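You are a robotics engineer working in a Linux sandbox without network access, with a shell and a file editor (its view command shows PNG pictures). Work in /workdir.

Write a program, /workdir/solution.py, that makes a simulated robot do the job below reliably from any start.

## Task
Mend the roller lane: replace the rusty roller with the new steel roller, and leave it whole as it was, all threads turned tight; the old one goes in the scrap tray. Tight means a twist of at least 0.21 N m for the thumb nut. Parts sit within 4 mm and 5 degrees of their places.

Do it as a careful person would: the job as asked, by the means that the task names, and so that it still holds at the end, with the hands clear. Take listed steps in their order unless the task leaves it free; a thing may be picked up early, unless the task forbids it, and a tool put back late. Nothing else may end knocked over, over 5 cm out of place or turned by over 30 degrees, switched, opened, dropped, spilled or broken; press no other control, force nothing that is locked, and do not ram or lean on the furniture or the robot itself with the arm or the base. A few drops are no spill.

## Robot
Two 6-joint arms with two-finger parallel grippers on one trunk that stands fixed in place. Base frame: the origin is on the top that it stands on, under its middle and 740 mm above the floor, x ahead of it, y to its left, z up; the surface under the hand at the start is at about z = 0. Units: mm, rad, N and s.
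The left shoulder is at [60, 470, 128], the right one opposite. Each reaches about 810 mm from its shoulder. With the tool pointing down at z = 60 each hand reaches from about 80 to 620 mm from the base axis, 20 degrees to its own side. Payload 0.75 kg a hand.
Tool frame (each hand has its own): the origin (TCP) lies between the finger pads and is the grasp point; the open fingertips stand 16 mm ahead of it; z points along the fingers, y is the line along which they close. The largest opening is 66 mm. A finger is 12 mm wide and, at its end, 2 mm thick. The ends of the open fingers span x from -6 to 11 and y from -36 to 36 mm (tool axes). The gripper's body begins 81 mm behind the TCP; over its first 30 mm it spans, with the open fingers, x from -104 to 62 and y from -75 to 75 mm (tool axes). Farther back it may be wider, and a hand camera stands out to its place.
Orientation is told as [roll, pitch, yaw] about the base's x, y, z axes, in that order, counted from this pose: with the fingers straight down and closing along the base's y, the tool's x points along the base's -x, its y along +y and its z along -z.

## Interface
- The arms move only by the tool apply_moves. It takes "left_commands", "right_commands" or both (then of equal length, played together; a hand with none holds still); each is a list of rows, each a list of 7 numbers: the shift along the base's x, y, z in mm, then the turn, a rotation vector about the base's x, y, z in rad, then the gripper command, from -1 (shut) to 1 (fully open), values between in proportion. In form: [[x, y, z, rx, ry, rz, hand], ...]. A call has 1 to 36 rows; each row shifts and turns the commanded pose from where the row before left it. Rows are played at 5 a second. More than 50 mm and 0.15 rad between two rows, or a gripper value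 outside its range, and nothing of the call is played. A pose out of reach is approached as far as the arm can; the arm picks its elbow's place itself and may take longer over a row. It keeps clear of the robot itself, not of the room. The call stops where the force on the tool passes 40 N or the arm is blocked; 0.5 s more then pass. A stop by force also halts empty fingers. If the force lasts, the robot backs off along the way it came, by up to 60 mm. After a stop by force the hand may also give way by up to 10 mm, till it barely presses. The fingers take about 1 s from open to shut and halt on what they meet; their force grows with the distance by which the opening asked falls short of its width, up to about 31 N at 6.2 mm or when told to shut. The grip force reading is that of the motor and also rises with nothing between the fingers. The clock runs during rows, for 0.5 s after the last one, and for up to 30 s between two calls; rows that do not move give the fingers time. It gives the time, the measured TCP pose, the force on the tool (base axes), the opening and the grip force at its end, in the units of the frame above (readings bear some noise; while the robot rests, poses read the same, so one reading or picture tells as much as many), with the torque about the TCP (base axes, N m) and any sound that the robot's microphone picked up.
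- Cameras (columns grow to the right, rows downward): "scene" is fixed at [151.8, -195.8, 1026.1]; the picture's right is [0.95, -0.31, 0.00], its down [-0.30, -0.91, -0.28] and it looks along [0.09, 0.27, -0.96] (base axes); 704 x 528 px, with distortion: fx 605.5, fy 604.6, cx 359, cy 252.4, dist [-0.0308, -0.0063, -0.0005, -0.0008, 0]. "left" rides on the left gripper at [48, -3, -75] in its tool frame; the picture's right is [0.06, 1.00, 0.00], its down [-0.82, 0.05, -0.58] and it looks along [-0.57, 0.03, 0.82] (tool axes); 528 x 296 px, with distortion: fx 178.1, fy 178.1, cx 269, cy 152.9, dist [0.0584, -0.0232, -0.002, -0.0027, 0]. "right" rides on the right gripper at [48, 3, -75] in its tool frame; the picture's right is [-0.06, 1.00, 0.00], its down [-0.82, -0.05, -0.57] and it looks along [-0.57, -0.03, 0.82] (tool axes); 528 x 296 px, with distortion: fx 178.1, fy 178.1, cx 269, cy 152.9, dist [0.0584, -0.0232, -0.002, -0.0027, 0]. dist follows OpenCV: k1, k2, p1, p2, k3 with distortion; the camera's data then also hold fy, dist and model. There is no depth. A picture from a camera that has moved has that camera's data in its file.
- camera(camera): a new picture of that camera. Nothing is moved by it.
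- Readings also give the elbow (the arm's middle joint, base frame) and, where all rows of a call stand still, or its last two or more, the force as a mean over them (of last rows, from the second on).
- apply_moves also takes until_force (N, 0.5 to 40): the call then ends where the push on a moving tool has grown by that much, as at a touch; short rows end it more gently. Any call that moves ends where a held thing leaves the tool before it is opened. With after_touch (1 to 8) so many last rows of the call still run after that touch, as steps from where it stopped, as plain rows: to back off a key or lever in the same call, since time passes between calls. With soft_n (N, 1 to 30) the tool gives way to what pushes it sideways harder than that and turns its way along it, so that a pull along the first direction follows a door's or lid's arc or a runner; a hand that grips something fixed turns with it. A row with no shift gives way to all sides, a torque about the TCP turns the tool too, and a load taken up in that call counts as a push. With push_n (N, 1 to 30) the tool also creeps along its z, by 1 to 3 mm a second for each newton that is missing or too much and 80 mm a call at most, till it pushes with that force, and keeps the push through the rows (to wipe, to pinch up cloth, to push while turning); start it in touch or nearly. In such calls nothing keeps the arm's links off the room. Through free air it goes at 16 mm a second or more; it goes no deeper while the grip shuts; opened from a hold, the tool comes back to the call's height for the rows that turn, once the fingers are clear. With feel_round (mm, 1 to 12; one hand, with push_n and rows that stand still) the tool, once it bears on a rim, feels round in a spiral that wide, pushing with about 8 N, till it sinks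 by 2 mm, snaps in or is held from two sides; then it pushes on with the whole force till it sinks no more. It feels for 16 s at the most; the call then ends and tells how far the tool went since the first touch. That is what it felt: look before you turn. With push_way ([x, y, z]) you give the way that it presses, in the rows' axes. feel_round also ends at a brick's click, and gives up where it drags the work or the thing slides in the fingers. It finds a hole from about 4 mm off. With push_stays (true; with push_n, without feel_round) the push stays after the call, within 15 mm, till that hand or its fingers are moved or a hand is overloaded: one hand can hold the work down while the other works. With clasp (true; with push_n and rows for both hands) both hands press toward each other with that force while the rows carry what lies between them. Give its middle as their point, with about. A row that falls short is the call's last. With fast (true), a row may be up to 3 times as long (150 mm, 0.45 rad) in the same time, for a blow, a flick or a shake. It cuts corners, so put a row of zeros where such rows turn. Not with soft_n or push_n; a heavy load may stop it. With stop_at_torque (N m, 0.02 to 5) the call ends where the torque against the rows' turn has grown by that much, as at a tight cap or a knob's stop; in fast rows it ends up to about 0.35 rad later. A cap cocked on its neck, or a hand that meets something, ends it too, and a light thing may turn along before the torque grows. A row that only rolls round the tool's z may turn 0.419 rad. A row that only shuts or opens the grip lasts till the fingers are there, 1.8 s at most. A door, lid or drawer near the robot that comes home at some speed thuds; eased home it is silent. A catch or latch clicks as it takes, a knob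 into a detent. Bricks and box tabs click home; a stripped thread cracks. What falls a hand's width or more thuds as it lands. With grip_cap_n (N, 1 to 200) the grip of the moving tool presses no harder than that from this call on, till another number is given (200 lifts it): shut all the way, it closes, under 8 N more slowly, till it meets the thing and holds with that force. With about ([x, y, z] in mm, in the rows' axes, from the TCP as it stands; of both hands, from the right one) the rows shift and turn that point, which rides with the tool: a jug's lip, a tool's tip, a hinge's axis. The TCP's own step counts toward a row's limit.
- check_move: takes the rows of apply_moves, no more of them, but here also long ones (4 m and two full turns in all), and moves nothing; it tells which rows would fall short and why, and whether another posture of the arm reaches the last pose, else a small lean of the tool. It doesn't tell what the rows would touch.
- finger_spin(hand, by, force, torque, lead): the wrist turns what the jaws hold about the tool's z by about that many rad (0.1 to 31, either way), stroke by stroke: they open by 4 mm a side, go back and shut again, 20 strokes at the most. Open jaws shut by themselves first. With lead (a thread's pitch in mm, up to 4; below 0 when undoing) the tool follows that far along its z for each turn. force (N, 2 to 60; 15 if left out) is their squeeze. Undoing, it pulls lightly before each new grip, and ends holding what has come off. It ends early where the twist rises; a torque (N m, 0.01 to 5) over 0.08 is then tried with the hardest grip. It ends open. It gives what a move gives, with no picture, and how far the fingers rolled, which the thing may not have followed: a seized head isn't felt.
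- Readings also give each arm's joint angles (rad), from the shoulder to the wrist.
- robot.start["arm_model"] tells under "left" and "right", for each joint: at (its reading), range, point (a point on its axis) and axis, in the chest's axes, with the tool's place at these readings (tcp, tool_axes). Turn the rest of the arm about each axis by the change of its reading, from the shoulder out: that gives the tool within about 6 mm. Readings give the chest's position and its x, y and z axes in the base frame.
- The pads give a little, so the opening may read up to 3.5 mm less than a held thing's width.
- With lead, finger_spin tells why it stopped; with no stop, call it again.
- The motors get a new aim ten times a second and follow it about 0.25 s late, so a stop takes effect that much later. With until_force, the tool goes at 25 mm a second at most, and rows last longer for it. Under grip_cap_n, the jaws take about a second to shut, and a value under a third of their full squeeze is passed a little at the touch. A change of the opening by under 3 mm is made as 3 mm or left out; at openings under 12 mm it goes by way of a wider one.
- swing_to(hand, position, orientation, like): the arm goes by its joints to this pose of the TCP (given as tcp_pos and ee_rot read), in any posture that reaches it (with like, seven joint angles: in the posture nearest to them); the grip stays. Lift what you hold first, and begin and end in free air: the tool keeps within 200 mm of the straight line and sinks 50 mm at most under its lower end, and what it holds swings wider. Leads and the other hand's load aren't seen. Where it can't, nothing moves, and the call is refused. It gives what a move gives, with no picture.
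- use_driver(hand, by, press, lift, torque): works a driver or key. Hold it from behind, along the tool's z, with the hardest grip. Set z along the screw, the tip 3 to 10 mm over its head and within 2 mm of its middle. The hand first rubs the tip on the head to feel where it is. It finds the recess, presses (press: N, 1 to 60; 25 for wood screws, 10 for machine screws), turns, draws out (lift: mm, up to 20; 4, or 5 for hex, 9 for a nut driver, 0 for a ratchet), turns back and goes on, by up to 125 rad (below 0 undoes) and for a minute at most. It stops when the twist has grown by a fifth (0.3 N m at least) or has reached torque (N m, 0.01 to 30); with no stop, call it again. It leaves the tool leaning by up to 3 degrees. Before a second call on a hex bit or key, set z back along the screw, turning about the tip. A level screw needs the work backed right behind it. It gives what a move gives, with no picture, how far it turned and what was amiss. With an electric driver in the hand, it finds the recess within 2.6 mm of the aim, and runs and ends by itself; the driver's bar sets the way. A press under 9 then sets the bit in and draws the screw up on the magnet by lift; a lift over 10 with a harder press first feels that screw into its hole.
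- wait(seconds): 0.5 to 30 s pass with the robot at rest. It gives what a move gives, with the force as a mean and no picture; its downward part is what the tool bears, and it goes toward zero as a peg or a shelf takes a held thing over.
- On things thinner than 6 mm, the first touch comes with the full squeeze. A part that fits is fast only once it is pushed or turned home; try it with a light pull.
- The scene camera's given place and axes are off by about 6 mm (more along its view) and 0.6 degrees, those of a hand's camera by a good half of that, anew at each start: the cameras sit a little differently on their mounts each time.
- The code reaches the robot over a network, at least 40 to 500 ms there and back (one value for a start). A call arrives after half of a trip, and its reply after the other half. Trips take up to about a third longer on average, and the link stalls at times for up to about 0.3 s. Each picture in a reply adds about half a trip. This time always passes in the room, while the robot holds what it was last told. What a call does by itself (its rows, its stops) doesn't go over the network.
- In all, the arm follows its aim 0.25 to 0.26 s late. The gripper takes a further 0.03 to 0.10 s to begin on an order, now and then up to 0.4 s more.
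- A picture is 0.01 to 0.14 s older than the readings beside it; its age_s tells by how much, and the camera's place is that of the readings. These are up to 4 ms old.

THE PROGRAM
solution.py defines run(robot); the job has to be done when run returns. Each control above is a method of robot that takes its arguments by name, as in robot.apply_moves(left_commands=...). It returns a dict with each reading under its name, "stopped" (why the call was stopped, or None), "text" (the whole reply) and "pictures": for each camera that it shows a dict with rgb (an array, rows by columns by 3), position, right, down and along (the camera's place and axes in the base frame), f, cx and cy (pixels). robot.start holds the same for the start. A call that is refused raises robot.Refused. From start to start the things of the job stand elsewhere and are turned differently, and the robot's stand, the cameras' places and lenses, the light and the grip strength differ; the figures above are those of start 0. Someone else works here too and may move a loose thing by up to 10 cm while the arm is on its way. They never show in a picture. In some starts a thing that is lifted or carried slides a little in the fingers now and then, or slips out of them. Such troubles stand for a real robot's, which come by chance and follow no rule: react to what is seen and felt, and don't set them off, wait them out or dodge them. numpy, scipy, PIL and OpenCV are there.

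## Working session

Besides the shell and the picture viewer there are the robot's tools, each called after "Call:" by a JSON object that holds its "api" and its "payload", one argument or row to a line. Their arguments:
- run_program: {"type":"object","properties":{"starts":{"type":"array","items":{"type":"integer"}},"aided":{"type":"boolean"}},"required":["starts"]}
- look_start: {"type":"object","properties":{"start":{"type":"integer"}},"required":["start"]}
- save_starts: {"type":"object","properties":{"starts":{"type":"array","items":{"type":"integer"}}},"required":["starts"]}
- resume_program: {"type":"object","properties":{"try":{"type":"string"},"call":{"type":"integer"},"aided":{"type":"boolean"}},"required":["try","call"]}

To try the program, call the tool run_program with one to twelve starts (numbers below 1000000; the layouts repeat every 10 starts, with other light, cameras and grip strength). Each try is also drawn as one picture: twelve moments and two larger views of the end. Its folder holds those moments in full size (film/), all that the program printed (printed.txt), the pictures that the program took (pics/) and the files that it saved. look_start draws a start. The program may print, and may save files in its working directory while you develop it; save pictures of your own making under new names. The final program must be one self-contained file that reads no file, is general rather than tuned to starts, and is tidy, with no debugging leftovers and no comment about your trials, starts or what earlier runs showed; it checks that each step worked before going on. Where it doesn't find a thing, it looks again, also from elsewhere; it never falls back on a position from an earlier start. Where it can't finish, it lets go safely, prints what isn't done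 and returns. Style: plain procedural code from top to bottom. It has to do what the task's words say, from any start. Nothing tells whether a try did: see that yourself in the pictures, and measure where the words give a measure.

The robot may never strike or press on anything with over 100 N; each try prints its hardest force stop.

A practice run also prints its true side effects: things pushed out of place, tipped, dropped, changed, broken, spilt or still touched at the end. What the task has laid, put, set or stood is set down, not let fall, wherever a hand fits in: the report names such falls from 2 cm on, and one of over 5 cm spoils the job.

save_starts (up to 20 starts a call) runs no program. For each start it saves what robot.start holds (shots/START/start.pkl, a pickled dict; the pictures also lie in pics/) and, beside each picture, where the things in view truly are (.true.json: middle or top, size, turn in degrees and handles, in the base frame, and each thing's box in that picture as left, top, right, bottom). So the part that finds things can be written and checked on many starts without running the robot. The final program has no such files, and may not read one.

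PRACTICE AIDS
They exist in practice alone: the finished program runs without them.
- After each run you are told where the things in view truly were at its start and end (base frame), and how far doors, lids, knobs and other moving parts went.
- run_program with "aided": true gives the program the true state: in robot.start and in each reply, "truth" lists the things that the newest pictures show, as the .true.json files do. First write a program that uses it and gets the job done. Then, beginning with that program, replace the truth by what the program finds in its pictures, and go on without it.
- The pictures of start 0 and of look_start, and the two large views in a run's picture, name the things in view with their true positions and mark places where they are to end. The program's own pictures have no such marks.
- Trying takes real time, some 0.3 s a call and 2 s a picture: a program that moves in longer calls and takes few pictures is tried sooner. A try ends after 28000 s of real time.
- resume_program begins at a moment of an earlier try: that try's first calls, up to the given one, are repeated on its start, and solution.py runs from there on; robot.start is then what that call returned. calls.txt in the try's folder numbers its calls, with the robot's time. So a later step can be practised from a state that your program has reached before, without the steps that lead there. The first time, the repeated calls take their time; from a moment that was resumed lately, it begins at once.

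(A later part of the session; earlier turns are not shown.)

```bash
cd /workdir; cat src/y_run.py src/f_bench.py
```

```text
# ---------------------------------------------------------------- the job

def can_take(room, arm, part):
    """Whether an arm reaches a part. Only the arm that has learnt the lane works on it."""
    return arm is room["worker"] if part["place"] is not None else twist_for(arm, part, part["at"]) is not None


def take(room, arm, part):
    """Gets a part into this arm's fingers. What it cannot reach, the other arm brings to the bench between them."""
    other = other_arm(room, arm)
    if arm["held"] is part:
        return
    if other["held"] is not part and not can_take(room, arm, part):
        if part["place"] is None and not can_take(room, other, part):
            lose(room, part, "lies too far out")
        rest(room, arm)
        pick_up(room, other, part)
    if other["held"] is part:
        put_on_bench(room, other, [other, arm])
    rest(room, other)
    if part["kind"] == "nut" and part["place"] is not None:
        unscrew(room, arm, part)
        return
    if part["kind"] == "roller" and part["place"] is None:
        find_again(room, arm, part)
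    pick_up(room, arm, part)


def lay_aside(room, part):
    arm = room["worker"]
    if part["place"] is not None:
        take(room, arm, part)
    if arm["held"]:
        put_on_bench(room, arm, [arm])


def scrap(room, roller):
    tray = room["tray"]
    arm = nearest_arm(room, tray["at"])
    if not scrapped(room, roller):
        take(room, arm, roller)
        find_again(room, arm, tray)
        set_down(room, arm, tray["at"] @ flat(0, 0, 2.5))
    find_again(room, arm, tray)
    if not scrapped(room, roller):
        lose(room, roller, "is not in the tray")


def refit(room, part):
    take(room, room["worker"], part)
    put_in_lane(room, room["worker"])


def screw_on(room, nut):
    arm = room["worker"]
    if nut["place"] is None:
        take(room, arm, nut)
        start_nut(room, arm, nut)
    else:
        approach(room, arm, nut)
    screw_down(room, arm, nut)
    free_hand(arm)


def free_hand(arm):
    """Opens a hand that carries nothing a little, and raises it."""
    if not arm["held"] and reading(arm, "opening") < 34:
        set_grip(arm, float(reading(arm, "opening")) + 12)
    rise(arm)


def persist(room, step, part):
    """Does a step of the job, and after trouble takes it up again from how things then stand."""
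    for attempt in range(7):
        try:
            if attempt:
                for arm in room["arms"]:
                    free_hand(arm)
            put_right(room, part)
            return step(room, part)
        except (Trouble, np.linalg.LinAlgError, room["robot"].Refused) as trouble:
            print(f"Trouble: {trouble}.")
    raise Trouble("it did not work in seven attempts")


def plan(room):
    """Gives the parts their spots on the bench, and lists the steps of the job."""
    worker, stacks, rusty, spare = room["worker"], room["stacks"], room["rusty"], room["spare"]
    share_bench(room, [rusty], [worker, other_arm(room, worker)])
    aside = stacks[0] + stacks[1] + [rusty] * (rusty["spot"] is None)
    share_bench(room, aside, [worker])
    steps = [(lay_aside, part) for part in aside]
    steps += [(refit, spare), (scrap, rusty)] if aside[-1] is rusty else [(scrap, rusty), (refit, spare)]
    return steps + [(refit, bar) for stack in stacks for bar in stack[:0:-1]] + [(screw_on, stack[0]) for stack in stacks]


def stand_clear(room, arm):
    """Sets down what a hand still carries, on free bench or else straight below it, and takes the hand away."""
    for last_resort in (False, True):
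        try:
            if arm["held"] and last_resort:
                lower(arm, raised(where(arm), -where(arm)[2, 3]), 3.0)
                let_go(arm)
            elif arm["held"]:
                put_on_bench(room, arm, [arm])
            free_hand(arm)
            return rest(room, arm)
        except (Trouble, room["robot"].Refused) as trouble:
            print(f"Trouble: {trouble}.")


def run(robot):
    room, steps = make_room(robot), None
    try:
        persist(room, survey, room["lane"])
        steps = plan(room)
        while steps:
            persist(room, *steps[0])
            steps.pop(0)
    except Exception as trouble:
        print(f"Giving up: {trouble}.")
    for arm in room["arms"]:
        stand_clear(room, arm)
    if steps is None:
        print("Nothing is done: the lane is as it was.")
    elif steps:
        left = [f"{step.__name__.replace('_', ' ')} the {part['name']}" for step, part in steps]
        print(f"Not done: {', '.join(left)}.")
    else:
        print("The lane is mended, and the rusty roller is in the scrap tray.")


# ---------------------------------------------------------------- the room
# The room is a dict with the arms, the things and two maps: where bare bench has been seen,
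# and where the air has been seen to be open at the height at which parts are carried.

CELL = 5.0
GRID = np.dstack(np.meshgrid(np.arange(-200, 900, CELL), np.arange(-900, 1000, CELL)))
CRUISE, CARRIED = 150.0, 125.0


def make_room(robot):
    stacks = [[make_nut(side + " thumb nut", flat(0, y, 96)), make_bar(side + " guide rail", 26, YELLOW, flat(0, y, 75)),
               make_bar(side + " keeper bar", 12, GREY, flat(0, y, 56))] for side, y in (("far", SIDE_Y), ("near", -SIDE_Y))]
    rollers = [make_roller("steel roller", STEEL, flat(x, 0, AXLE_Z, np.pi / 2)) for x in SLOTS]
    room = {"robot": robot, "arms": [make_arm(robot, hand) for hand in ("left", "right")],
            "lane": make_thing("lane", [shape(frame_solids(), kind="lane")], match=0.05, share=0.35),
            "tray": make_thing("scrap tray", [shape(tray_solids(), kind="tray")]),
            "cradle": make_thing("cradle", [shape([box((0, 0, 0), (140, 60, 26), BENCH)], kind="cradle")]),
            "spare": make_roller("new roller", STEEL), "stacks": stacks, "rollers": rollers,
            "gains": white_balance(robot.start["pictures"]["scene"]),
            "bare": np.zeros(GRID.shape[:2], bool), "open": np.zeros(GRID.shape[:2], bool)}
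    rebuild(room)
    return room


def parts_of(room):
    return room["stacks"][0] + room["stacks"][1] + room["rollers"] + [room["spare"]]


def rebuild(room):
    """Renews the lane's body from the parts that sit in it."""
    seated = [part for part in parts_of(room) if part["place"] is not None]
    solids = [solid for part in seated for solid in placed(part["body"]["solids"], part["place"])]
    room["lane"]["body"] = make_body(frame_solids() + solids)


def position(room, thing):
    return thing["at"] if thing["place"] is None else room["lane"]["at"] @ thing["place"]


def lying_about(room, but=None):
    """The things that are known to stand on the bench."""
    held = [arm["held"] for arm in room["arms"]] + [but]
    return [thing for thing in [room["lane"], room["tray"], room["cradle"]] + parts_of(room)
            if thing["place"] is None and thing["at"] is not None and not thing["lost"]
            and not any(thing is other for other in held)]


def scrapped(room, part):
    """Whether this is the rusty roller, and it lies on the tray's floor."""
    off = apply(inv(room["tray"]["at"]), position(room, part)[:3, 3])
    return part is room["rusty"] and (np.abs(off) < [40, 40, 9]).all()


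def lose(room, part, why):
    """Notes that a part is not where it was thought to be, and gives up the step."""
    part["at"], part["place"], part["lost"] = position(room, part), None, True
    rebuild(room)
    raise Trouble(f"the {part['name']} {why}")


def covered(things, margin):
    mask = np.zeros(GRID.shape[:2], bool)
    for thing in things:
        local = (GRID - thing["at"][:2, 3]) @ thing["at"][:2, :2]
        mask |= (np.abs(local) < thing["half"][:2] + margin).all(2)
    return mask


def map_bench(room, view):
    bench = cv2.medianBlur(np.uint8(view["maps"][BENCH] > 0.5), 7).astype(np.float32)
    close = norm(GRID - view["T"][:2, 3], axis=2) < 1.5 * view["T"][2, 3]
    for name, height in (("bare", 0.0), ("open", CARRIED)):
        value, shown = from_above(view, bench, GRID, height)
        seen = np.uint8((value * shown > 0.5) & close)
        room[name] |= cv2.morphologyEx(seen, cv2.MORPH_OPEN, np.ones((5, 5), np.uint8)) > 0


def tall_things(room):
    """Where something may stand higher than parts are carried."""
    unknown = ~(room["open"] | covered(lying_about(room), 25))
    tall = cv2.morphologyEx(np.uint8(unknown), cv2.MORPH_OPEN, np.ones((15, 15), np.uint8)) > 0
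    for centre in [np.zeros(2)] + [arm["shoulder"] for arm in room["arms"]]:
        tall |= norm(GRID - centre, axis=2) < 90
    return tall


def on_map(values, points):
    column, row = np.moveaxis(np.round((np.asarray(points)[..., :2] - GRID[0, 0]) / CELL).astype(int), -1, 0)
    return values[np.clip(row, 0, values.shape[0] - 1), np.clip(column, 0, values.shape[1] - 1)]


# ---------------------------------------------------------------- getting about

def intrusion(arm, depth, path):
    """How deep the fingers and what they hold get into a map's obstacles along a path. The trunk counts most."""
    points = np.array([[0, 0, 0], [30, 30, 0], [30, -30, 0], [-30, 30, 0], [-30, -30, 0]])
    if arm["held"]:
        along = np.outer(np.linspace(-1.1, 1.1, 9), [arm["held"]["half"][0], 0, 0])
        points = np.vstack([points, apply(arm["in_hand"], along)])
    tools = [true_forward(arm, q)[0] for q in path]
    return max(on_map(depth, apply(tool, points)).max() + 200 * by_trunk(tool[:2, 3]) for tool in tools)


def tucked(arm, T, q):
    """The joint angles that draw a pose in toward the shoulder, with the wrist as at q."""
    out = T[:2, 3] - arm["shoulder"]
    inner = posture(arm, flat(*(arm["shoulder"] + 290 * out / norm(out)), max(T[2, 3], 190)) @ POINT_DOWN)
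    return np.r_[inner[:5], q[5]]


def rise(arm):
    if where(arm)[2, 3] < CRUISE - 8:
        line(arm, backed(where(arm), CRUISE), 12)


def travel(room, arm, goal):
    """Rises to the cruising height and swings to a pose, round tall things if need be."""
    rise(arm)
    first, last = arm["q"], posture(arm, goal)
    if last is None:
        raise Trouble(f"a place is out of the {arm['hand']} arm's reach")
    depth = depth_in(tall_things(room), CELL)
    path = route(arm, first, last)
    if intrusion(arm, depth, path) > intrusion(arm, depth, [first, last]) + 10:
        stops = [first, tucked(arm, where(arm), first), tucked(arm, goal, last), last]
        detour = [q for a, b in zip(stops, stops[1:]) for q in route(arm, a, b)]
        path = min(path, detour, key=lambda way: intrusion(arm, depth, way))
    follow(arm, path)


def facing(arm, bearing, radius, height):
    """The pose at this bearing and distance from the shoulder from which the camera looks outward."""
    return flat(*arm["shoulder"], height, bearing * np.sign(arm["shoulder"][1])) @ pose((radius, 0, 0)) @ POINT_DOWN


def rest(room, arm):
    goal = facing(arm, 80 * DEG, 260, np.clip(where(arm)[2, 3], 240, 300))
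    if norm(gap(goal, where(arm))[:3]) > 40:
        travel(room, arm, goal)


def vantages(room, arm, at):
    """Poses from which the hand camera sees a thing well: across it from above, then aslant."""
    out = at[:2, 3] - arm["shoulder"]
    bearing = np.arctan2(out[1], out[0])
    across = bearing + wrap(yaw_of(at) + np.pi / 2 - bearing, np.pi)
    depth = depth_in(tall_things(room), CELL)
    poses = []
    for yaw, distance in ((across, 25), (bearing + 1, 90), (bearing - 1, 90), (bearing, 140)):
        stand = out - distance * np.array([np.cos(yaw), np.sin(yaw)])
        stand *= np.clip(norm(stand), 200, 515) / norm(stand)
        T = flat(*(arm["shoulder"] + stand), 200, yaw) @ POINT_DOWN
        if posture(arm, T) is not None:
            poses.append(T)
    return sorted(poses, key=lambda T: on_map(depth, T[:3, 3]) > 30)


# ---------------------------------------------------------------- finding things

def check_hold(room, arm, view):
    """Measures how the part sits in the fingers."""
    part, eye = arm["held"], inv(arm["mount"])
    behind = [(thing["body"], inv(view["T"]) @ thing["at"]) for thing in lying_about(room)]
    spread = {"nut": [2, 0.7, 2, 0.02, 0.05, 1e-4],
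              "roller": [3, 0.7, 2, 1e-4, 0.07, 0.012],
              "bar": [3, 0.7, 3, 0.017, 0.07, 0.012]}
    pivot = eye @ pose(arm["in_hand"][:3, 3])
    result = fit(view, part["body"], eye @ arm["in_hand"], pivot, spread[part["kind"]], behind)
    if result["share"] > part["share"]:
        arm["in_hand"] = arm["mount"] @ result["T"]
    return result["share"] > part["share"]


def take_view(room, arm):
    """A hand's picture. What the hand holds is measured in it, and then left out like the fingers."""
    view = make_view(arm["robot"].camera(camera=arm["hand"])["pictures"][arm["hand"]], arm["gains"])
    view["T"] = where(arm) @ arm["mount"]
    hide_fingers(view, arm["mount"], float(reading(arm, "opening")))
    if arm["held"]:
        check_hold(room, arm, view)
        hide_body(view, arm["held"]["body"], inv(arm["mount"]) @ arm["in_hand"])
    return view


def turns_of(thing):
    return [0.0] if thing["kind"] == "nut" else np.arange(-90, 90, 4) * DEG


def spot_in(room, view, thing, near, radius):
    """Where a thing seems to be in a picture, within the arms' reach and not in some other thing's place. Or None."""
    barred = covered([other for other in lying_about(room, thing) if other["kind"] in ("lane", "tray", thing["kind"])], 10)
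    barred |= np.all([norm(GRID - arm["shoulder"], axis=2) > 630 for arm in room["arms"]], 0) | by_trunk(GRID)
    at, score = search(view, thing, near, radius, turns_of(thing), lambda places: on_map(barred, places))
    return at if score > thing["match"] else None


def sight(room, arm, view, thing):
    """Searches a hand's picture for a thing near where it was, and learns its pose. Returns whether it is there."""
    guess = spot_in(room, view, thing, thing["at"], 140)
    if guess is None:
        return False
    moved = np.abs(gap(guess, thing["at"]))
    if norm(moved[:2]) > 45 or moved[5] > 12 * DEG:
        trial, doubt = dict(thing, at=guess), (15, 0, 0.1)
    else:
        trial, doubt = dict(thing), (max(1.0, 0.3 * norm(moved[:2])), 0, 0.005 + 0.3 * moved[5])
    if not locate(arm, view, trial, doubt, guess):
        return False
    thing["at"] = trial["at"]
    return True


def inspect(room, arm, thing, wanted=1):
    """Looks at a thing from one place after another, till it has been seen so often. Returns whether it was seen."""
    count = 0
    set_grip(arm, 0 if arm["held"] else FULL_OPENING)
    for vantage in vantages(room, arm, thing["at"]):
        travel(room, arm, vantage)
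        view = take_view(room, arm)
        if sight(room, arm, view, thing):
            map_bench(room, view)
            count += 1
        if count == wanted:
            break
    return count > 0


def scene_view(room):
    """A picture of the scene camera. Once the lane is known, it tells the camera's true pose."""
    view = make_view(room["robot"].camera(camera="scene")["pictures"]["scene"], room["gains"])
    view["T"] = room.get("scene pose", view["T"])
    return view


def overviews(room):
    """Pictures of the whole bench: from the scene camera with the arms out of its way, then from the hands."""
    for arm in room["arms"]:
        rest(room, arm)
    yield scene_view(room)
    for arm in room["arms"]:
        for bearing in (-70, -35, 0, 45):
            travel(room, arm, facing(arm, bearing * DEG, 300, 230))
            yield take_view(room, arm)
        rest(room, arm)


def nearest_arm(room, T):
    return min(room["arms"], key=lambda arm: norm(T[:2, 3] - arm["shoulder"]))


def other_arm(room, arm):
    return room["arms"][arm is room["arms"][0]]


def hunt(room, thing, height, yaw=0.0, wanted=1):
    """Looks for a thing all over the bench, and makes sure of it from close by."""
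    last = thing["at"]
    for view in overviews(room):
        map_bench(room, view)
        guess = spot_in(room, view, thing, flat(300, 100, height, yaw), 650)
        if guess is not None:
            thing["at"], arm = guess, nearest_arm(room, guess)
            rest(room, other_arm(room, arm))
            if inspect(room, arm, thing, wanted):
                return
            thing["at"] = last
    raise Trouble(f"the {thing['name']} cannot be found")


def rust_on_rollers(room, view):
    """How rusty each of the lane's rollers looks."""
    points = np.array([[(x, y, AXLE_Z + 8) for y in np.linspace(-45, 45, 10)] for x in SLOTS])
    pixels = project(view, apply(inv(view["T"]) @ room["lane"]["at"], points))
    return (sample(view["maps"][RUST], pixels) * usable(view, pixels)).mean(1)


def find_lane(room):
    """Finds the lane and its rusty roller, which does not show on the model's steel ones."""
    lane = room["lane"]
    for view in overviews(room):
        lane["at"] = spot_in(room, view, lane, flat(300, 100, 0, -np.pi / 2), 650)
        if lane["at"] is None:
            continue
        T = inv(view["T"]) @ lane["at"]
        result = fit(view, lane["body"], T, T, [15, 15, 9, 0.01, 0.01, 0.07], reaches=(8, 5, 4, 3))
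        lane["at"] = levelled(view["T"] @ result["T"])
        lane["at"][2, 3] = 0
        view["T"] = lane["at"] @ inv(result["T"])
        rust = rust_on_rollers(room, view)
        if result["share"] > 0.4 and rust.max() > np.sort(rust)[-2] + 0.15:
            if view["free"].all():
                room["scene pose"] = view["T"]
            map_bench(room, view)
            return int(rust.argmax())
    raise Trouble("the lane with its rusty roller cannot be found")


def survey(room, lane):
    """Finds the lane, the tray and the spare, learns the arms' errors on them, and maps the free bench."""
    slot = find_lane(room)
    room["rusty"] = room["rollers"][slot] = make_roller("rusty roller", RUST, room["rollers"][slot]["home"])
    room["spare"]["home"] = room["rusty"]["home"]
    rebuild(room)
    arm = room["worker"] = nearest_arm(room, lane["at"])
    if not inspect(room, arm, lane, 3):
        hunt(room, lane, 0.0, yaw_of(lane["at"]), 3)
    for bearing in (-15, 20, 55):
        travel(room, arm, facing(arm, bearing * DEG, 330, 260))
        view = take_view(room, arm)
        locate(arm, view, lane, (0.5, 0, 0.002))
        map_bench(room, view)
    hunt(room, room["tray"], 17.5, wanted=3)
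    hunt(room, room["spare"], 30.0)
    room["cradle"]["at"] = room["spare"]["at"]
    rest(room, other_arm(room, arm))


def over_stud(room, tool):
    """Whether the gripper's body would come down on a stud or its thumb nut, with the fingers at the bench."""
    studs = apply(inv(tool) @ room["lane"]["at"], [stack[0]["home"][:3, 3] for stack in room["stacks"]])
    return (np.abs(studs[:, :2] - [-21, 0]) < [113, 105]).all(1).any()


def free_spot(room, part, arms, reserved, margin):
    """A pose on bare bench for a part, that these arms reach, and near to where the part is. Or None.

    Places well within reach and well away from tall things come first.
    """
    arm, source = arms[0], position(room, part)
    tall = tall_things(room)
    space = depth_in(room["bare"] & ~covered(lying_about(room, part) + reserved, 0), CELL)
    headroom = depth_in(~tall, CELL)
    good = (headroom > 2 * margin) & (depth_in(~covered([room["lane"]], 0), CELL) > 25 + margin)
    risk = np.maximum(180 - headroom, 0) * (len(arms) == 1)
    for other in arms:
        out = GRID - other["shoulder"]
        risk += np.maximum(np.abs(norm(out, axis=2) - 370) - 85, 0)
        past_trunk = np.clip(-out @ other["shoulder"] / (norm(out, axis=2) ** 2 + 1), 0, 1)
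        good &= np.abs(norm(out, axis=2) - 410) < (210 if len(arms) > 1 else 145)
        good &= norm(other["shoulder"] + past_trunk[..., None] * out, axis=2) > 135
    places = GRID[::2, ::2][good[::2, ::2]]
    start = arm["q"]
    if arm["held"] is not part:
        start = posture(arm, backed(tool_pose(arm, part, source, reach(arm, part, source)), CRUISE))
    out, source_out = places - arm["shoulder"], source[:2, 3] - arm["shoulder"]
    swing = np.arctan2(out[:, 1], out[:, 0]) - np.arctan2(source_out[1], source_out[0])
    choices = []
    for yaw in [0.0] if part["kind"] == "nut" else np.arange(0, 360, 10) * DEG:
        along = np.outer(np.linspace(-1, 1, 21) * max(part["half"][0] - part["half"][1] - 10, 0), [np.cos(yaw), np.sin(yaw)])
        clearance = on_map(space, places[:, None] + along).min(1) - part["half"][1]
        turn = np.abs(wrap(yaw - yaw_of(source) - swing))
        cost = norm(places - source[:2, 3], axis=1) + turn * {"nut": 0, "roller": 15, "bar": 50}[part["kind"]]
        cost += on_map(risk, places) * (6 if len(arms) == 1 else 2)
        choices += [(cost[k], *places[k], yaw) for k in np.flatnonzero(clearance > margin)]
    depth, best = depth_in(tall, CELL), (np.inf, None)
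    for cost, x, y, yaw in sorted(choices)[:900:3]:
        at = flat(x, y, part["half"][2], yaw)
        if cost > best[0]:
            break
        twists = [twist_for(other, part, at) for other in arms]
        if all(twist is not None for twist in twists):
            tools = [tool_pose(other, part, at, twist) for other, twist in zip(arms, twists)]
            loaded = dict(arm, held=part, in_hand=inv(part["hold"] @ POINT_DOWN))
            path = route(arm, start, posture(arm, backed(tools[0], CRUISE)))
            cost += 10 * max(intrusion(loaded, depth, path) - intrusion(loaded, depth, [start]) - 10, 0)
            cost += 1000 * any(over_stud(room, tool) for tool in tools)
            best = min(best, (cost, at), key=lambda choice: choice[0])
    return best[1]


def share_bench(room, parts, arms):
    """Gives each part a spot of its own, the long ones first, with as much room round it as there is."""
    for margin in (45, 37, 30, 24):
        for part in parts:
            part["spot"] = None
        for part in sorted(parts, key=lambda part: -part["half"][0]):
            reserved = [dict(other, at=other["spot"]) for other in parts_of(room) if other["spot"] is not None]
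            part["spot"] = free_spot(room, part, arms, reserved, margin)
        if all(part["spot"] is not None for part in parts):
            break
```

```bash
cd /workdir; cat src/g_parts.py src/i_fallen.py
```

```text
# ---------------------------------------------------------------- handling parts

def tool_pose(arm, part, at, twist):
    """The tool's pose when it holds a part that is at this pose, with the hold it has or is to take."""
    return at @ twist @ (inv(arm["in_hand"]) if arm["held"] is part else part["hold"] @ POINT_DOWN)


def twist_for(arm, part, at):
    """How to turn the grip about a part's axes of symmetry so that the arm reaches it. None if it cannot."""
    out = at[:2, 3] - arm["shoulder"]
    yaws = [np.arctan2(out[1], out[0]) - yaw_of(at)] if part["kind"] == "nut" else [0.0, np.pi]
    for lean in np.array([0, 6, -6, 12, -12] if part["kind"] == "roller" else [0]) * DEG:
        for yaw in yaws:
            twist = flat(0, 0, 0, yaw) @ pose(turn=(lean, 0, 0))
            T = tool_pose(arm, part, at, twist)
            postures = [posture(arm, T), posture(arm, backed(T, CRUISE + 10))]
            if all(q is not None and abs(q[5]) < 2.7 for q in postures):
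                return twist
    return None


def reach(arm, part, at):
    twist = twist_for(arm, part, at)
    if twist is None:
        raise Trouble(f"the {part['name']}'s place is out of the {arm['hand']} arm's reach")
    return twist


def look(room, arm, thing):
    """Corrects the arm and the hold from a picture of a thing. Returns whether the thing is where it should be."""
    view = take_view(room, arm)
    if thing["place"] is not None or thing["kind"] == "lane":
        return locate(arm, view, room["lane"], (0.5, 0, 0.002))
    return locate(arm, view, thing, (3, 0, 0.02))


def find_again(room, arm, thing):
    """Finds a thing that may not be where it was. A part that has strayed may lie anyhow, like one that has fallen."""
    thing = room["lane"] if thing["place"] is not None else thing
    before = thing["at"]
    seen = inspect(room, arm, thing)
    if thing["home"] is None:
        if not seen:
            hunt(room, thing, before[2, 3], yaw_of(before))
    elif not seen or norm(gap(thing["at"], before)[:2]) > 35:
        lose(room, thing, "is not where it was")


def approach(room, arm, part):
    """Brings the open fingers round a part, looking at it on the way."""
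    if part["kind"] == "nut":
        rise(arm)
        learn_command(arm)
    for _ in range(4):
        twist = reach(arm, part, position(room, part))

        def above(height):
            return tool_pose(arm, part, position(room, part), twist) @ pose((0, 0, -height))

        travel(room, arm, backed(above(0), CRUISE))
        set_grip(arm, part["width"] + part["gap"])
        seen = look(room, arm, part)
        for height in (35, 0):
            if seen:
                line(arm, above(height), 12)
                seen = look(room, arm, part)
                settle(arm, above(height))
        if seen:
            return
        find_again(room, arm, part)
    lose(room, part, "cannot be seen from close by")


def grip(room, arm, part):
    """Shuts the fingers on a part, checks its width, and notes how it sits in them."""
    if not -5 < set_grip(arm, 0) - part["width"] < 2.5:
        set_grip(arm, part["width"] + part["gap"])
        lose(room, part, "is not between the fingers")
    arm["in_hand"] = inv(where(arm)) @ position(room, part)
    arm["in_hand"][1, 3] = 0
    if part["kind"] != "bar":
        from_behind = part["kind"] == "roller" and arm["in_hand"][0, 0] > 0
        arm["in_hand"][:3, :3] = inv(flat(0, 0, 0, np.pi * from_behind) @ part["hold"] @ POINT_DOWN)[:3, :3]


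def lift(room, arm, part, height=CRUISE):
    """Draws a gripped part up and out of wherever it sits."""
    part["at"], part["place"], arm["held"] = position(room, part), None, part
    if part is room["spare"] and norm(gap(part["at"], room["cradle"]["at"])[:3]) < 15:
        room["cradle"]["at"] = part["at"]
    rebuild(room)
    line(arm, where(arm) @ pose((0, 0, -12)), 4)
    line(arm, backed(where(arm), height), 7)
    take_view(room, arm)


def pick_up(room, arm, part):
    approach(room, arm, part)
    grip(room, arm, part)
    lift(room, arm, part)


def let_go(arm, gap_wanted=None):
    """Opens the fingers round the part, which stays where it is."""
    part = arm["held"]
    ease(arm)
    part["at"], arm["held"] = levelled(where(arm) @ arm["in_hand"]), None
    set_grip(arm, part["width"] + (gap_wanted or part["gap"]))


def set_down(room, arm, at):
    """Sets the part down, by touch, on a level surface. A place that it cannot be brought to no longer counts as free."""
    part = arm["held"]
    try:
        twist = reach(arm, part, at)
        travel(room, arm, backed(tool_pose(arm, part, at, twist), CRUISE))
        take_view(room, arm)
        goal = tool_pose(arm, part, at, twist)
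        line(arm, raised(goal, 30), 12)
        if lower(arm, raised(goal, -12), 3.0) > 12 + 9:
            raise Trouble(f"something is in the way of the {part['name']}")
    except Trouble:
        if arm["held"]:
            room["bare"] &= ~covered([dict(part, at=at)], 10)
        raise
    let_go(arm)
    part["at"][2, 3], part["hold"] = at[2, 3], part["shapes"][part["lie"]]["hold"]
    line(arm, where(arm) @ pose((0, 0, -35)), 7)
    if not look(room, arm, part):
        find_again(room, arm, part)


def put_on_bench(room, arm, arms):
    """Sets the held part down on its spot, or on a new one for these arms if something has come too near that.

    Where the bench has no room between the arms, the old roller changes hands on the new one's empty cradle.
    """
    part = arm["held"]
    if part["spot"] is None or (covered([dict(part, at=part["spot"])], 15) & covered(lying_about(room), 0)).any():
        share_bench(room, [part], arms)
    spot, part["spot"] = part["spot"], None
    if spot is None and part is room["rusty"] and room["spare"]["place"] is not None:
        spot = room["cradle"]["at"]
    if spot is None:
        raise Trouble(f"there is no free place for the {part['name']}")
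    set_down(room, arm, spot)


def seat(room, arm, depth):
    """Lowers the part into its home in the lane, till it is this far above it.

    One that will not go in, or has tipped in the fingers, is to be set down and taken anew, like one that has fallen.
    """
    part, lane = arm["held"], room["lane"]
    entry = (SIDE_TOP if part["kind"] == "roller" else STUD_TOP) - (part["home"][2, 3] - part["half"][2])
    for _ in range(4):
        twist = reach(arm, part, lane["at"] @ part["home"])

        def above(height):
            return raised(tool_pose(arm, part, lane["at"] @ part["home"], twist), height)

        if norm(gap(above(0), where(arm))[:2]) > 12:
            travel(room, arm, backed(above(0), max(CRUISE, above(entry + 20)[2, 3])))
            if not look(room, arm, lane):
                find_again(room, arm, lane)
                continue
        line(arm, above(entry + 7), 8)
        look(room, arm, lane)
        settle(arm, above(entry + 3.5))
        trim(arm, above(0))
        lower(arm, above(entry - 4.5), 2.0, stiff_wrist=True)
        if work_down(arm, above(0), depth):
            return
        line(arm, above(entry + 10), 5, free=False)
        look(room, arm, lane)
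        line(arm, above(entry + 20), 5)
        if abs(arm["in_hand"][2, 0]) > 0.2:
            break
    part["fallen"] = True
    raise Trouble(f"the {part['name']} does not go into its place")


def offset_seen(room, arm, part, play):
    """How far a part in the lane is from its place, in the lane's axes."""
    view, lane = take_view(room, arm), room["lane"]
    place, part["place"] = part["place"], None
    rebuild(room)
    rest_of_lane, part["place"] = lane["body"], place
    rebuild(room)
    if locate(arm, view, lane, (0.5, 0, 0.002)):
        T = inv(view["T"]) @ lane["at"]
        spread = [play, play, 4, 0.01, 0.01, 0.01]
        result = fit(view, part["body"], T @ place, T @ pose(place[:3, 3]), spread, [(rest_of_lane, T)])
        if result["share"] > part["share"]:
            return result["x"][:3]
    lose(room, part, "does not show in its place")


def put_in_lane(room, arm):
    part = arm["held"]
    seat(room, arm, 0.0)
    let_go(arm)
    part["place"] = part["home"]
    rebuild(room)
    line(arm, where(arm) @ pose((0, 0, -40)), 7)
    if norm(offset_seen(room, arm, part, 2.0)) > 5.5:
        lose(room, part, "does not sit in its place")



# ---------------------------------------------------------------- finding a part that has fallen

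RANDOM = np.random.default_rng(0)
ALOFT = 210.0
LEVEL = 8.0
LEVELS = np.arange(4.0, 150, LEVEL)
SPACE = np.vstack([np.dstack([GRID, np.full(GRID.shape[:2], z)]) for z in LEVELS])


def traces(room, view, stuff):
    """For each cell above the bench: 1 if the picture shows this material there and no known thing accounts for it,
    -1 if it shows another, 0 if it does not tell."""
    eye = inv(view["T"])
    pixels = np.dstack(np.meshgrid(*(np.arange(0, size, 2) for size in view["free"].shape[::-1])))
    things = [(thing["body"], eye @ thing["at"]) for thing in lying_about(room)]
    depth, material = cast(things, rays(view, pixels).reshape(-1, 3))
    known = cv2.dilate(np.float32(material == stuff).reshape(pixels.shape[:2]), np.ones((3, 3)))
    seen = apply(eye, SPACE)
    places = project(view, seen)
    colour = cv2.morphologyEx(view["maps"][stuff][::2, ::2], cv2.MORPH_CLOSE, np.ones((9, 9) if stuff == RED else (1, 1)))
    sign = sample(np.minimum(2 * colour - 1, 1 - known), places / 2)
    hidden = seen[..., 2] > sample(np.float32(np.minimum(depth, 1e4)).reshape(known.shape), places / 2)
    tells = usable(view, places) & (seen[..., 2] > 0.3 * norm(seen, axis=2)) & ~hidden
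    return (sign * tells).reshape(len(LEVELS), *GRID.shape[:2]) * ~covered([room["tray"]] * (stuff == RED), 25)


def best_match(votes, part, last):
    """The pose at which a part best fills the cells that the pictures' traces agree on, and its score."""
    volume = sum(votes) / (sum(np.abs(vote) for vote in votes) + 1)
    length, width, _ = part["shapes"][0]["body"]["solids"][0][2]
    inner = np.c_[np.linspace(4 - length, length - 4, 17), np.resize([-0.4 * width, 0.4 * width], 17)]
    beside = [inner[::2] * [1, 0] + [0, side * (width + 16)] for side in (-1, 1)]
    outer = np.vstack(beside + [[-length - 16, 0], [length + 16, 0]] * 2)

    def values(lines, offsets):
        x, y, z, yaw, slope = lines.T[:, :, None]
        level = x + 1j * y + (offsets[:, 0] * np.cos(slope) + 1j * offsets[:, 1]) * np.exp(1j * yaw)
        z = z - offsets[:, 0] * np.sin(slope)
        level = (level - complex(*GRID[0, 0])) / CELL
        cells = [np.maximum(z - LEVELS[0], 0) / LEVEL, level.imag, level.real]
        return np.where(z > 3, map_coordinates(volume, cells, order=1), -1)

    seeds = RANDOM.choice(SPACE.reshape(-1, 3)[volume.ravel() >= min(0.4, volume.max())], 40000)
    slopes = RANDOM.normal(0, 0.2, len(seeds)) * RANDOM.integers(2, size=len(seeds))
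    lines = np.c_[seeds, yaw_of(last) + RANDOM.uniform(-0.5, 0.5, len(seeds)) * np.pi, slopes]
    for spread in np.geomspace(10, 1, 9):
        lines[:, 4] *= length > 2 * width
        scores = values(lines, inner).mean(1) - np.maximum(values(lines, outer), 0).mean(1)
        scores -= norm(lines[:, :2] - last[:2, 3], axis=1) / 2500 + 0.1 * np.abs(lines[:, 4])
        best = lines[np.argsort(-scores)[:400]]
        lines = np.repeat(best, 10, 0) + RANDOM.normal(size=(4000, 5)) * spread * [1, 1, 0.7, 0.7 / length, 0.5 / length]
    return flat(*best[0, :4]) @ pose(turn=(0, best[0, 4], 0)), scores.max()


def fit_fallen(room, views, part, at, spread):
    """Fits a part's whole pose to the pictures in turn. Returns it, and the shares of its edges that are met."""
    cov, counts, lengthwise = np.diag(np.square(spread)), np.array([0, 20]), []
    for view in views:
        eye = inv(view["T"])
        others = [(thing["body"], eye @ thing["at"]) for thing in lying_about(room, part) if thing is not room["cradle"]]
        result = fit(view, part["body"], eye @ at, eye @ at, cov + np.diag(LOCAL_ERROR ** 2), others)
        if result["share"] > 0.3:
            at, cov = view["T"] @ result["T"], result["cov"]
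        counts += result["count"], result["expected"]
        lengthwise.append(result["lengthwise"])
    return at, counts[0] / counts[1], np.mean(lengthwise)


def recognise(room, views, part, guesses, scales):
    """Gives a part that of the guessed shapes and poses which fits the pictures best. Returns whether it fits well."""
    rolling = 1e-4 if part["kind"] == "roller" else 0.25
    spread = np.array([10, 6, 8, rolling, 0.06, 0.04] if part["half"][0] > 50 else [6, 6, 8, 0.2, 0.2, 0.3])
    fits = []
    for each, at in guesses:
        for scale in scales:
            at, share, lengthwise = fit_fallen(room, views, dict(part, **each), at, scale * spread)
        off_bench = ramp(abs(at[2, 3] - each["half"][2]), 1.5, 6)
        fits.append((share + 0.5 * lengthwise - 0.3 * (1 - at[2, 2]) - 0.15 * off_bench, share, each, at))
    _, share, each, at = max(fits, key=lambda entry: entry[0])
    if share < min(part["share"], 0.36):
        return False
    part.update(each, at=at)
    return True


def ways_to_lie(part, at):
    """Each of a part's shapes, at the turns about a pose that the traces leave open."""
    for each in part["shapes"]:
        if each["kind"] != "bar":
            yield each, at
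        elif each["half"][0] > 50:
            yield from ((each, at @ pose(turn=(roll_angle, 0, 0))) for roll_angle in (0, 0.6))
        else:
            yield from ((each, at @ flat(0, 0, 0, yaw)) for yaw in np.arange(0, 360, 40) * DEG)


def go_aloft(arm):
    """Raises a hand over anything that may have come to stick up."""
    rise(arm)
    T = where(arm)
    out = T[:2, 3] - arm["shoulder"]
    if T[2, 3] < ALOFT - 15:
        line(arm, flat(*(arm["shoulder"] + out * min(1, 495 / norm(out))), ALOFT, yaw_of(T @ POINT_DOWN)) @ POINT_DOWN)


def views_round(room, at):
    """Pictures of a place from several sides."""
    arm, views = nearest_arm(room, at), []
    rest(room, other_arm(room, arm))
    go_aloft(arm)
    set_grip(arm, FULL_OPENING)
    depth = depth_in(tall_things(room), CELL)
    for vantage in vantages(room, arm, at):
        if views and on_map(depth, vantage[:3, 3]) > 30:
            break
        travel(room, arm, vantage)
        views.append(take_view(room, arm))
        locate(arm, views[-1], room["lane"], (0.5, 0, 0.002))
    return views


def find_fallen(room, part):
    """Looks for a lost part round where it was last, then all over the bench, and makes sure of it from close by."""
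    last, lane = part["at"], room["lane"]
    for arm in room["arms"]:
        go_aloft(arm)
    find_again(room, room["worker"], lane)
    votes = [traces(room, view, part["stuff"]) for view in views_round(room, last)]
    for overview in overviews(room):
        votes.append(traces(room, overview, part["stuff"]))
        guess, score = best_match(votes, part, last)
        if score > 0.25:
            views = views_round(room, guess)
            votes += [traces(room, view, part["stuff"]) for view in views]
            guess, score = best_match(votes, part, last)
            if score > 0.3 and recognise(room, views, part, ways_to_lie(part, guess), (1, 0.5)):
                break
    else:
        raise Trouble(f"the {part['name']} cannot be found")
    part.update(lost=False, fallen=not scrapped(room, part), spot=None)
    off = inv(lane["at"] @ part["home"]) @ part["at"]
    height = np.clip(off[2, 3], 0, THREAD * (part["kind"] == "nut"))
    askew = part["half"][0] * norm(off[1:3, 0]) * (part["kind"] != "nut")
    if part["lie"] == 0 and norm(off[:3, 3] - [0, 0, height]) + askew < 6:
        part.update(place=raised(part["home"], height), fallen=False)
        rebuild(room)


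# ---------------------------------------------------------------- picking up a part that has fallen

def crowding(room, part, tool, tall):
    """How deep the open fingers and the gripper's body would be in other things at this pose of the tool."""
    outline = [[x, y, -81] for x in np.linspace(-104, 62, 9) for y in np.linspace(-75, 75, 9)]
    for side in (-1, 1):
        a, b, c, d = finger_corners(part["width"] + part["gap"] + 4, side)
        outline += [tip + share * (back - tip) for tip, back in ((b, a), (c, d), (c, a)) for share in np.linspace(0, 2.5, 8)]
    points = apply(tool, np.array(outline) + [0, 0, 2])
    depth = 0.5 * on_map(tall, points).max()
    for thing in lying_about(room, part):
        local = apply(inv(thing["at"]), points)
        depth += np.maximum(top_view(thing["body"], local[:, :2])[1] - local[:, 2], 0).sum()
    return depth


def choose_hold(room, part):
    """The arm and the shift of the usual hold, along a part or round it, that leave the fingers most room.

    The tool leans where it cannot reach the part upright.
    """
    if part["kind"] == "nut":
        shifts = [flat(0, 0, 0, yaw) for yaw in np.arange(-90, 90, 30) * DEG]
    else:
        shifts = [flat(x, 0, 0) for x in np.unique(np.linspace(-0.3, 0.3, 9) * part["half"][0] * (part["half"][0] > 50))]
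    tall, choices = depth_in(tall_things(room), CELL), []
    for arm, shift, lean in product(room["arms"], shifts, (0, 10, -10, 20, -20)):
        shift = shift @ pose(turn=(0, lean * DEG, 0))
        trial = dict(part, hold=shift @ part["shapes"][part["lie"]]["hold"])
        twist = twist_for(arm, trial, part["at"])
        if twist is not None:
            cost = crowding(room, part, tool_pose(arm, trial, part["at"], twist), tall) + 0.3 * abs(shift[0, 3]) + abs(lean)
            choices.append((cost + 50 * (arm is not room["worker"]) + RANDOM.uniform(0, 4), arm, shift))
    if not choices:
        lose(room, part, "lies out of reach")
    return min(choices, key=lambda choice: choice[0])[1:]


def pick_up_fallen(room, arm, part, shift):
    """Picks up a part that may lie aslant, feeling the way down. shift moves the usual hold.

    The close pictures may tell anew on which face it lies, unless the tool leans far.
    """
    rest(room, other_arm(room, arm))
    go_aloft(arm)
    part["hold"] = shift @ part["shapes"][part["lie"]]["hold"]
    twist, views = reach(arm, part, part["at"]), []
    alike = [each for each in part["shapes"] if each["kind"] == part["kind"]]
    alike = alike if shift[2, 2] > 0.9 else [part["shapes"][part["lie"]]]

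    def above(height):
        return tool_pose(arm, part, part["at"], twist) @ pose((0, 0, -height))

    travel(room, arm, backed(above(0), max(CRUISE, above(80)[2, 3])))
    for height in (70, 35):
        set_grip(arm, part["width"] + part["gap"])
        line(arm, above(height), 12)
        views.append(take_view(room, arm))
        if not recognise(room, views, part, [(each, part["at"]) for each in alike], (0.4,)):
            lose(room, part, "cannot be seen from close by")
        part["hold"] = shift @ part["hold"]
    set_grip(arm, part["width"] + part["gap"])
    settle(arm, above(30))
    if lower(arm, above(0), aslant=True) > 5:
        lose(room, part, "leaves the fingers no room")
    grip(room, arm, part)
    lift(room, arm, part, max(CRUISE, where(arm)[2, 3] + 90))


def check_way_up(room, arm):
    """Tells which way up a nut is in the fingers: a hub on top hides the red rim on the side away from the camera."""
    nut, view = arm["held"], take_view(room, arm)
    across = arm["in_hand"][:3, 3] + [[(-x, y, -8) for x in np.arange(0, 20, 0.5)] for y in (-2, 0, 2)]
    rim = 20 * sample(view["maps"][RED], project(view, apply(inv(arm["mount"]), across))).mean()
    nut.update(nut["shapes"][0 if rim > 3 else 2], hold=nut["hold"])


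def open_bench(room, arm, part):
    """The pose at which a part and a hand that leans along its x have most room, and the wrist stays off the trunk.

    Its y points more or less to or from the shoulder.
    """
    tall = tall_things(room)
    free = room["bare"] & ~covered(lying_about(room), 0) & ~tall
    space, high = depth_in(free, CELL) - depth_in(~free, CELL), depth_in(covered([room["lane"]], 60) | tall, CELL)
    leaning = np.linspace([-110, 0, 0], [90 if part["lean"] else 0, 0, 0], 11)
    under_hand = np.vstack([leaning + [0, y, 0] for y in np.linspace(-50, 50, 6)])
    under_part = np.linspace([0, -1, 0], [0, 1, 0], 41) * part["half"][0]

    def roominess(at):
        own, hand = on_map(space, apply(at, under_part)), np.minimum(on_map(space, apply(at, under_hand)), 40)
        return 4 * min(own.min(), 25) + 2 * hand.min() + hand.mean() - on_map(high, apply(at, 1.7 * leaning)).max()

    spots = [facing(arm, bearing * DEG, radius, part["half"][2]) @ POINT_DOWN @ flat(0, 0, 0, (side + skew) * DEG)
             for bearing, side, skew in product(range(-90, 110, 3), (-90, 90), (0, -18, 18, -35, 35))
             for radius in range(320, 480 - 2 * abs(skew), 20)]
    return max((at for at in spots if norm(apply(at, 2.4 * leaning)[:, :2], axis=1).min() > 150), key=roominess)


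def turn_over(room, arm):
    """Sets the held part down on open bench, takes it anew, and tips it onto its next face.

    The gripper's body keeps the rail from being tipped past its balance, so the leaving finger pushes it over.
    """
    part = arm["held"]
    lie, spot = part["lie"], open_bench(room, arm, part)
    set_down(room, arm, spot @ flat(0, 0, 0, np.pi / 2 * (part["half"][0] > 50)))
    heading = yaw_of(inv(part["at"] @ reach(arm, part, part["at"])) @ spot) * (part["kind"] == "nut")
    pick_up_fallen(room, arm, part, flat(0, 0, 0, heading) @ pose(turn=(0, part["lean"], 0)))
    if part["lie"] != lie:
        return
    quarters = np.round(yaw_of(inv(spot) @ where(arm) @ arm["in_hand"]) / (np.pi / 2))
    at = spot @ pose(turn=(0, -part["tip"], 0)) @ flat(0, 0, 0, quarters * np.pi / 2)
    goal = raised(at, -apply(at, part["body"]["points"])[:, 2].min()) @ inv(arm["in_hand"])
    line(arm, raised(goal, 90), 12)
    line(arm, raised(goal, 20), 8)
    lower(arm, raised(goal, -8), 2.0)
    down = where(arm)
    let_go(arm, 3.2)
    part["lost"], away = True, -down[:2, 2] / norm(down[:2, 2])
    line(arm, nudged(down, np.r_[18 * away, -2, 0, 0, 0]), 2.5, free=False)
    line(arm, nudged(down, np.r_[48 * away, 12, 0, 0, 0]), 5)
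    line(arm, raised(where(arm), 70), 12)
    line(arm, flat(*where(arm)[:2, 3], CRUISE, yaw_of(spot) + np.pi / 2 * quarters * (part["half"][0] > 50)) @ POINT_DOWN)


def put_right(room, part):
    """Finds a part that is lost, and lays one that has fallen upright on the bench."""
    for _ in range(8):
        if part["lost"]:
            find_fallen(room, part)
        if not part["fallen"]:
            return
        arm = next((arm for arm in room["arms"] if arm["held"]), None)
        if arm is None:
            arm, shift = choose_hold(room, part)
            pick_up_fallen(room, arm, part, shift)
            line(arm, tool_pose(arm, part, levelled(where(arm) @ arm["in_hand"]), np.eye(4)))
            if part["kind"] == "nut" and shift[2, 2] > 0.99:
                check_way_up(room, arm)
        if part["lie"] > 0:
            turn_over(room, arm)
        else:
            put_on_bench(room, arm, [arm])
            part["fallen"] = False
    raise Trouble(f"the {part['name']} cannot be laid upright")
```

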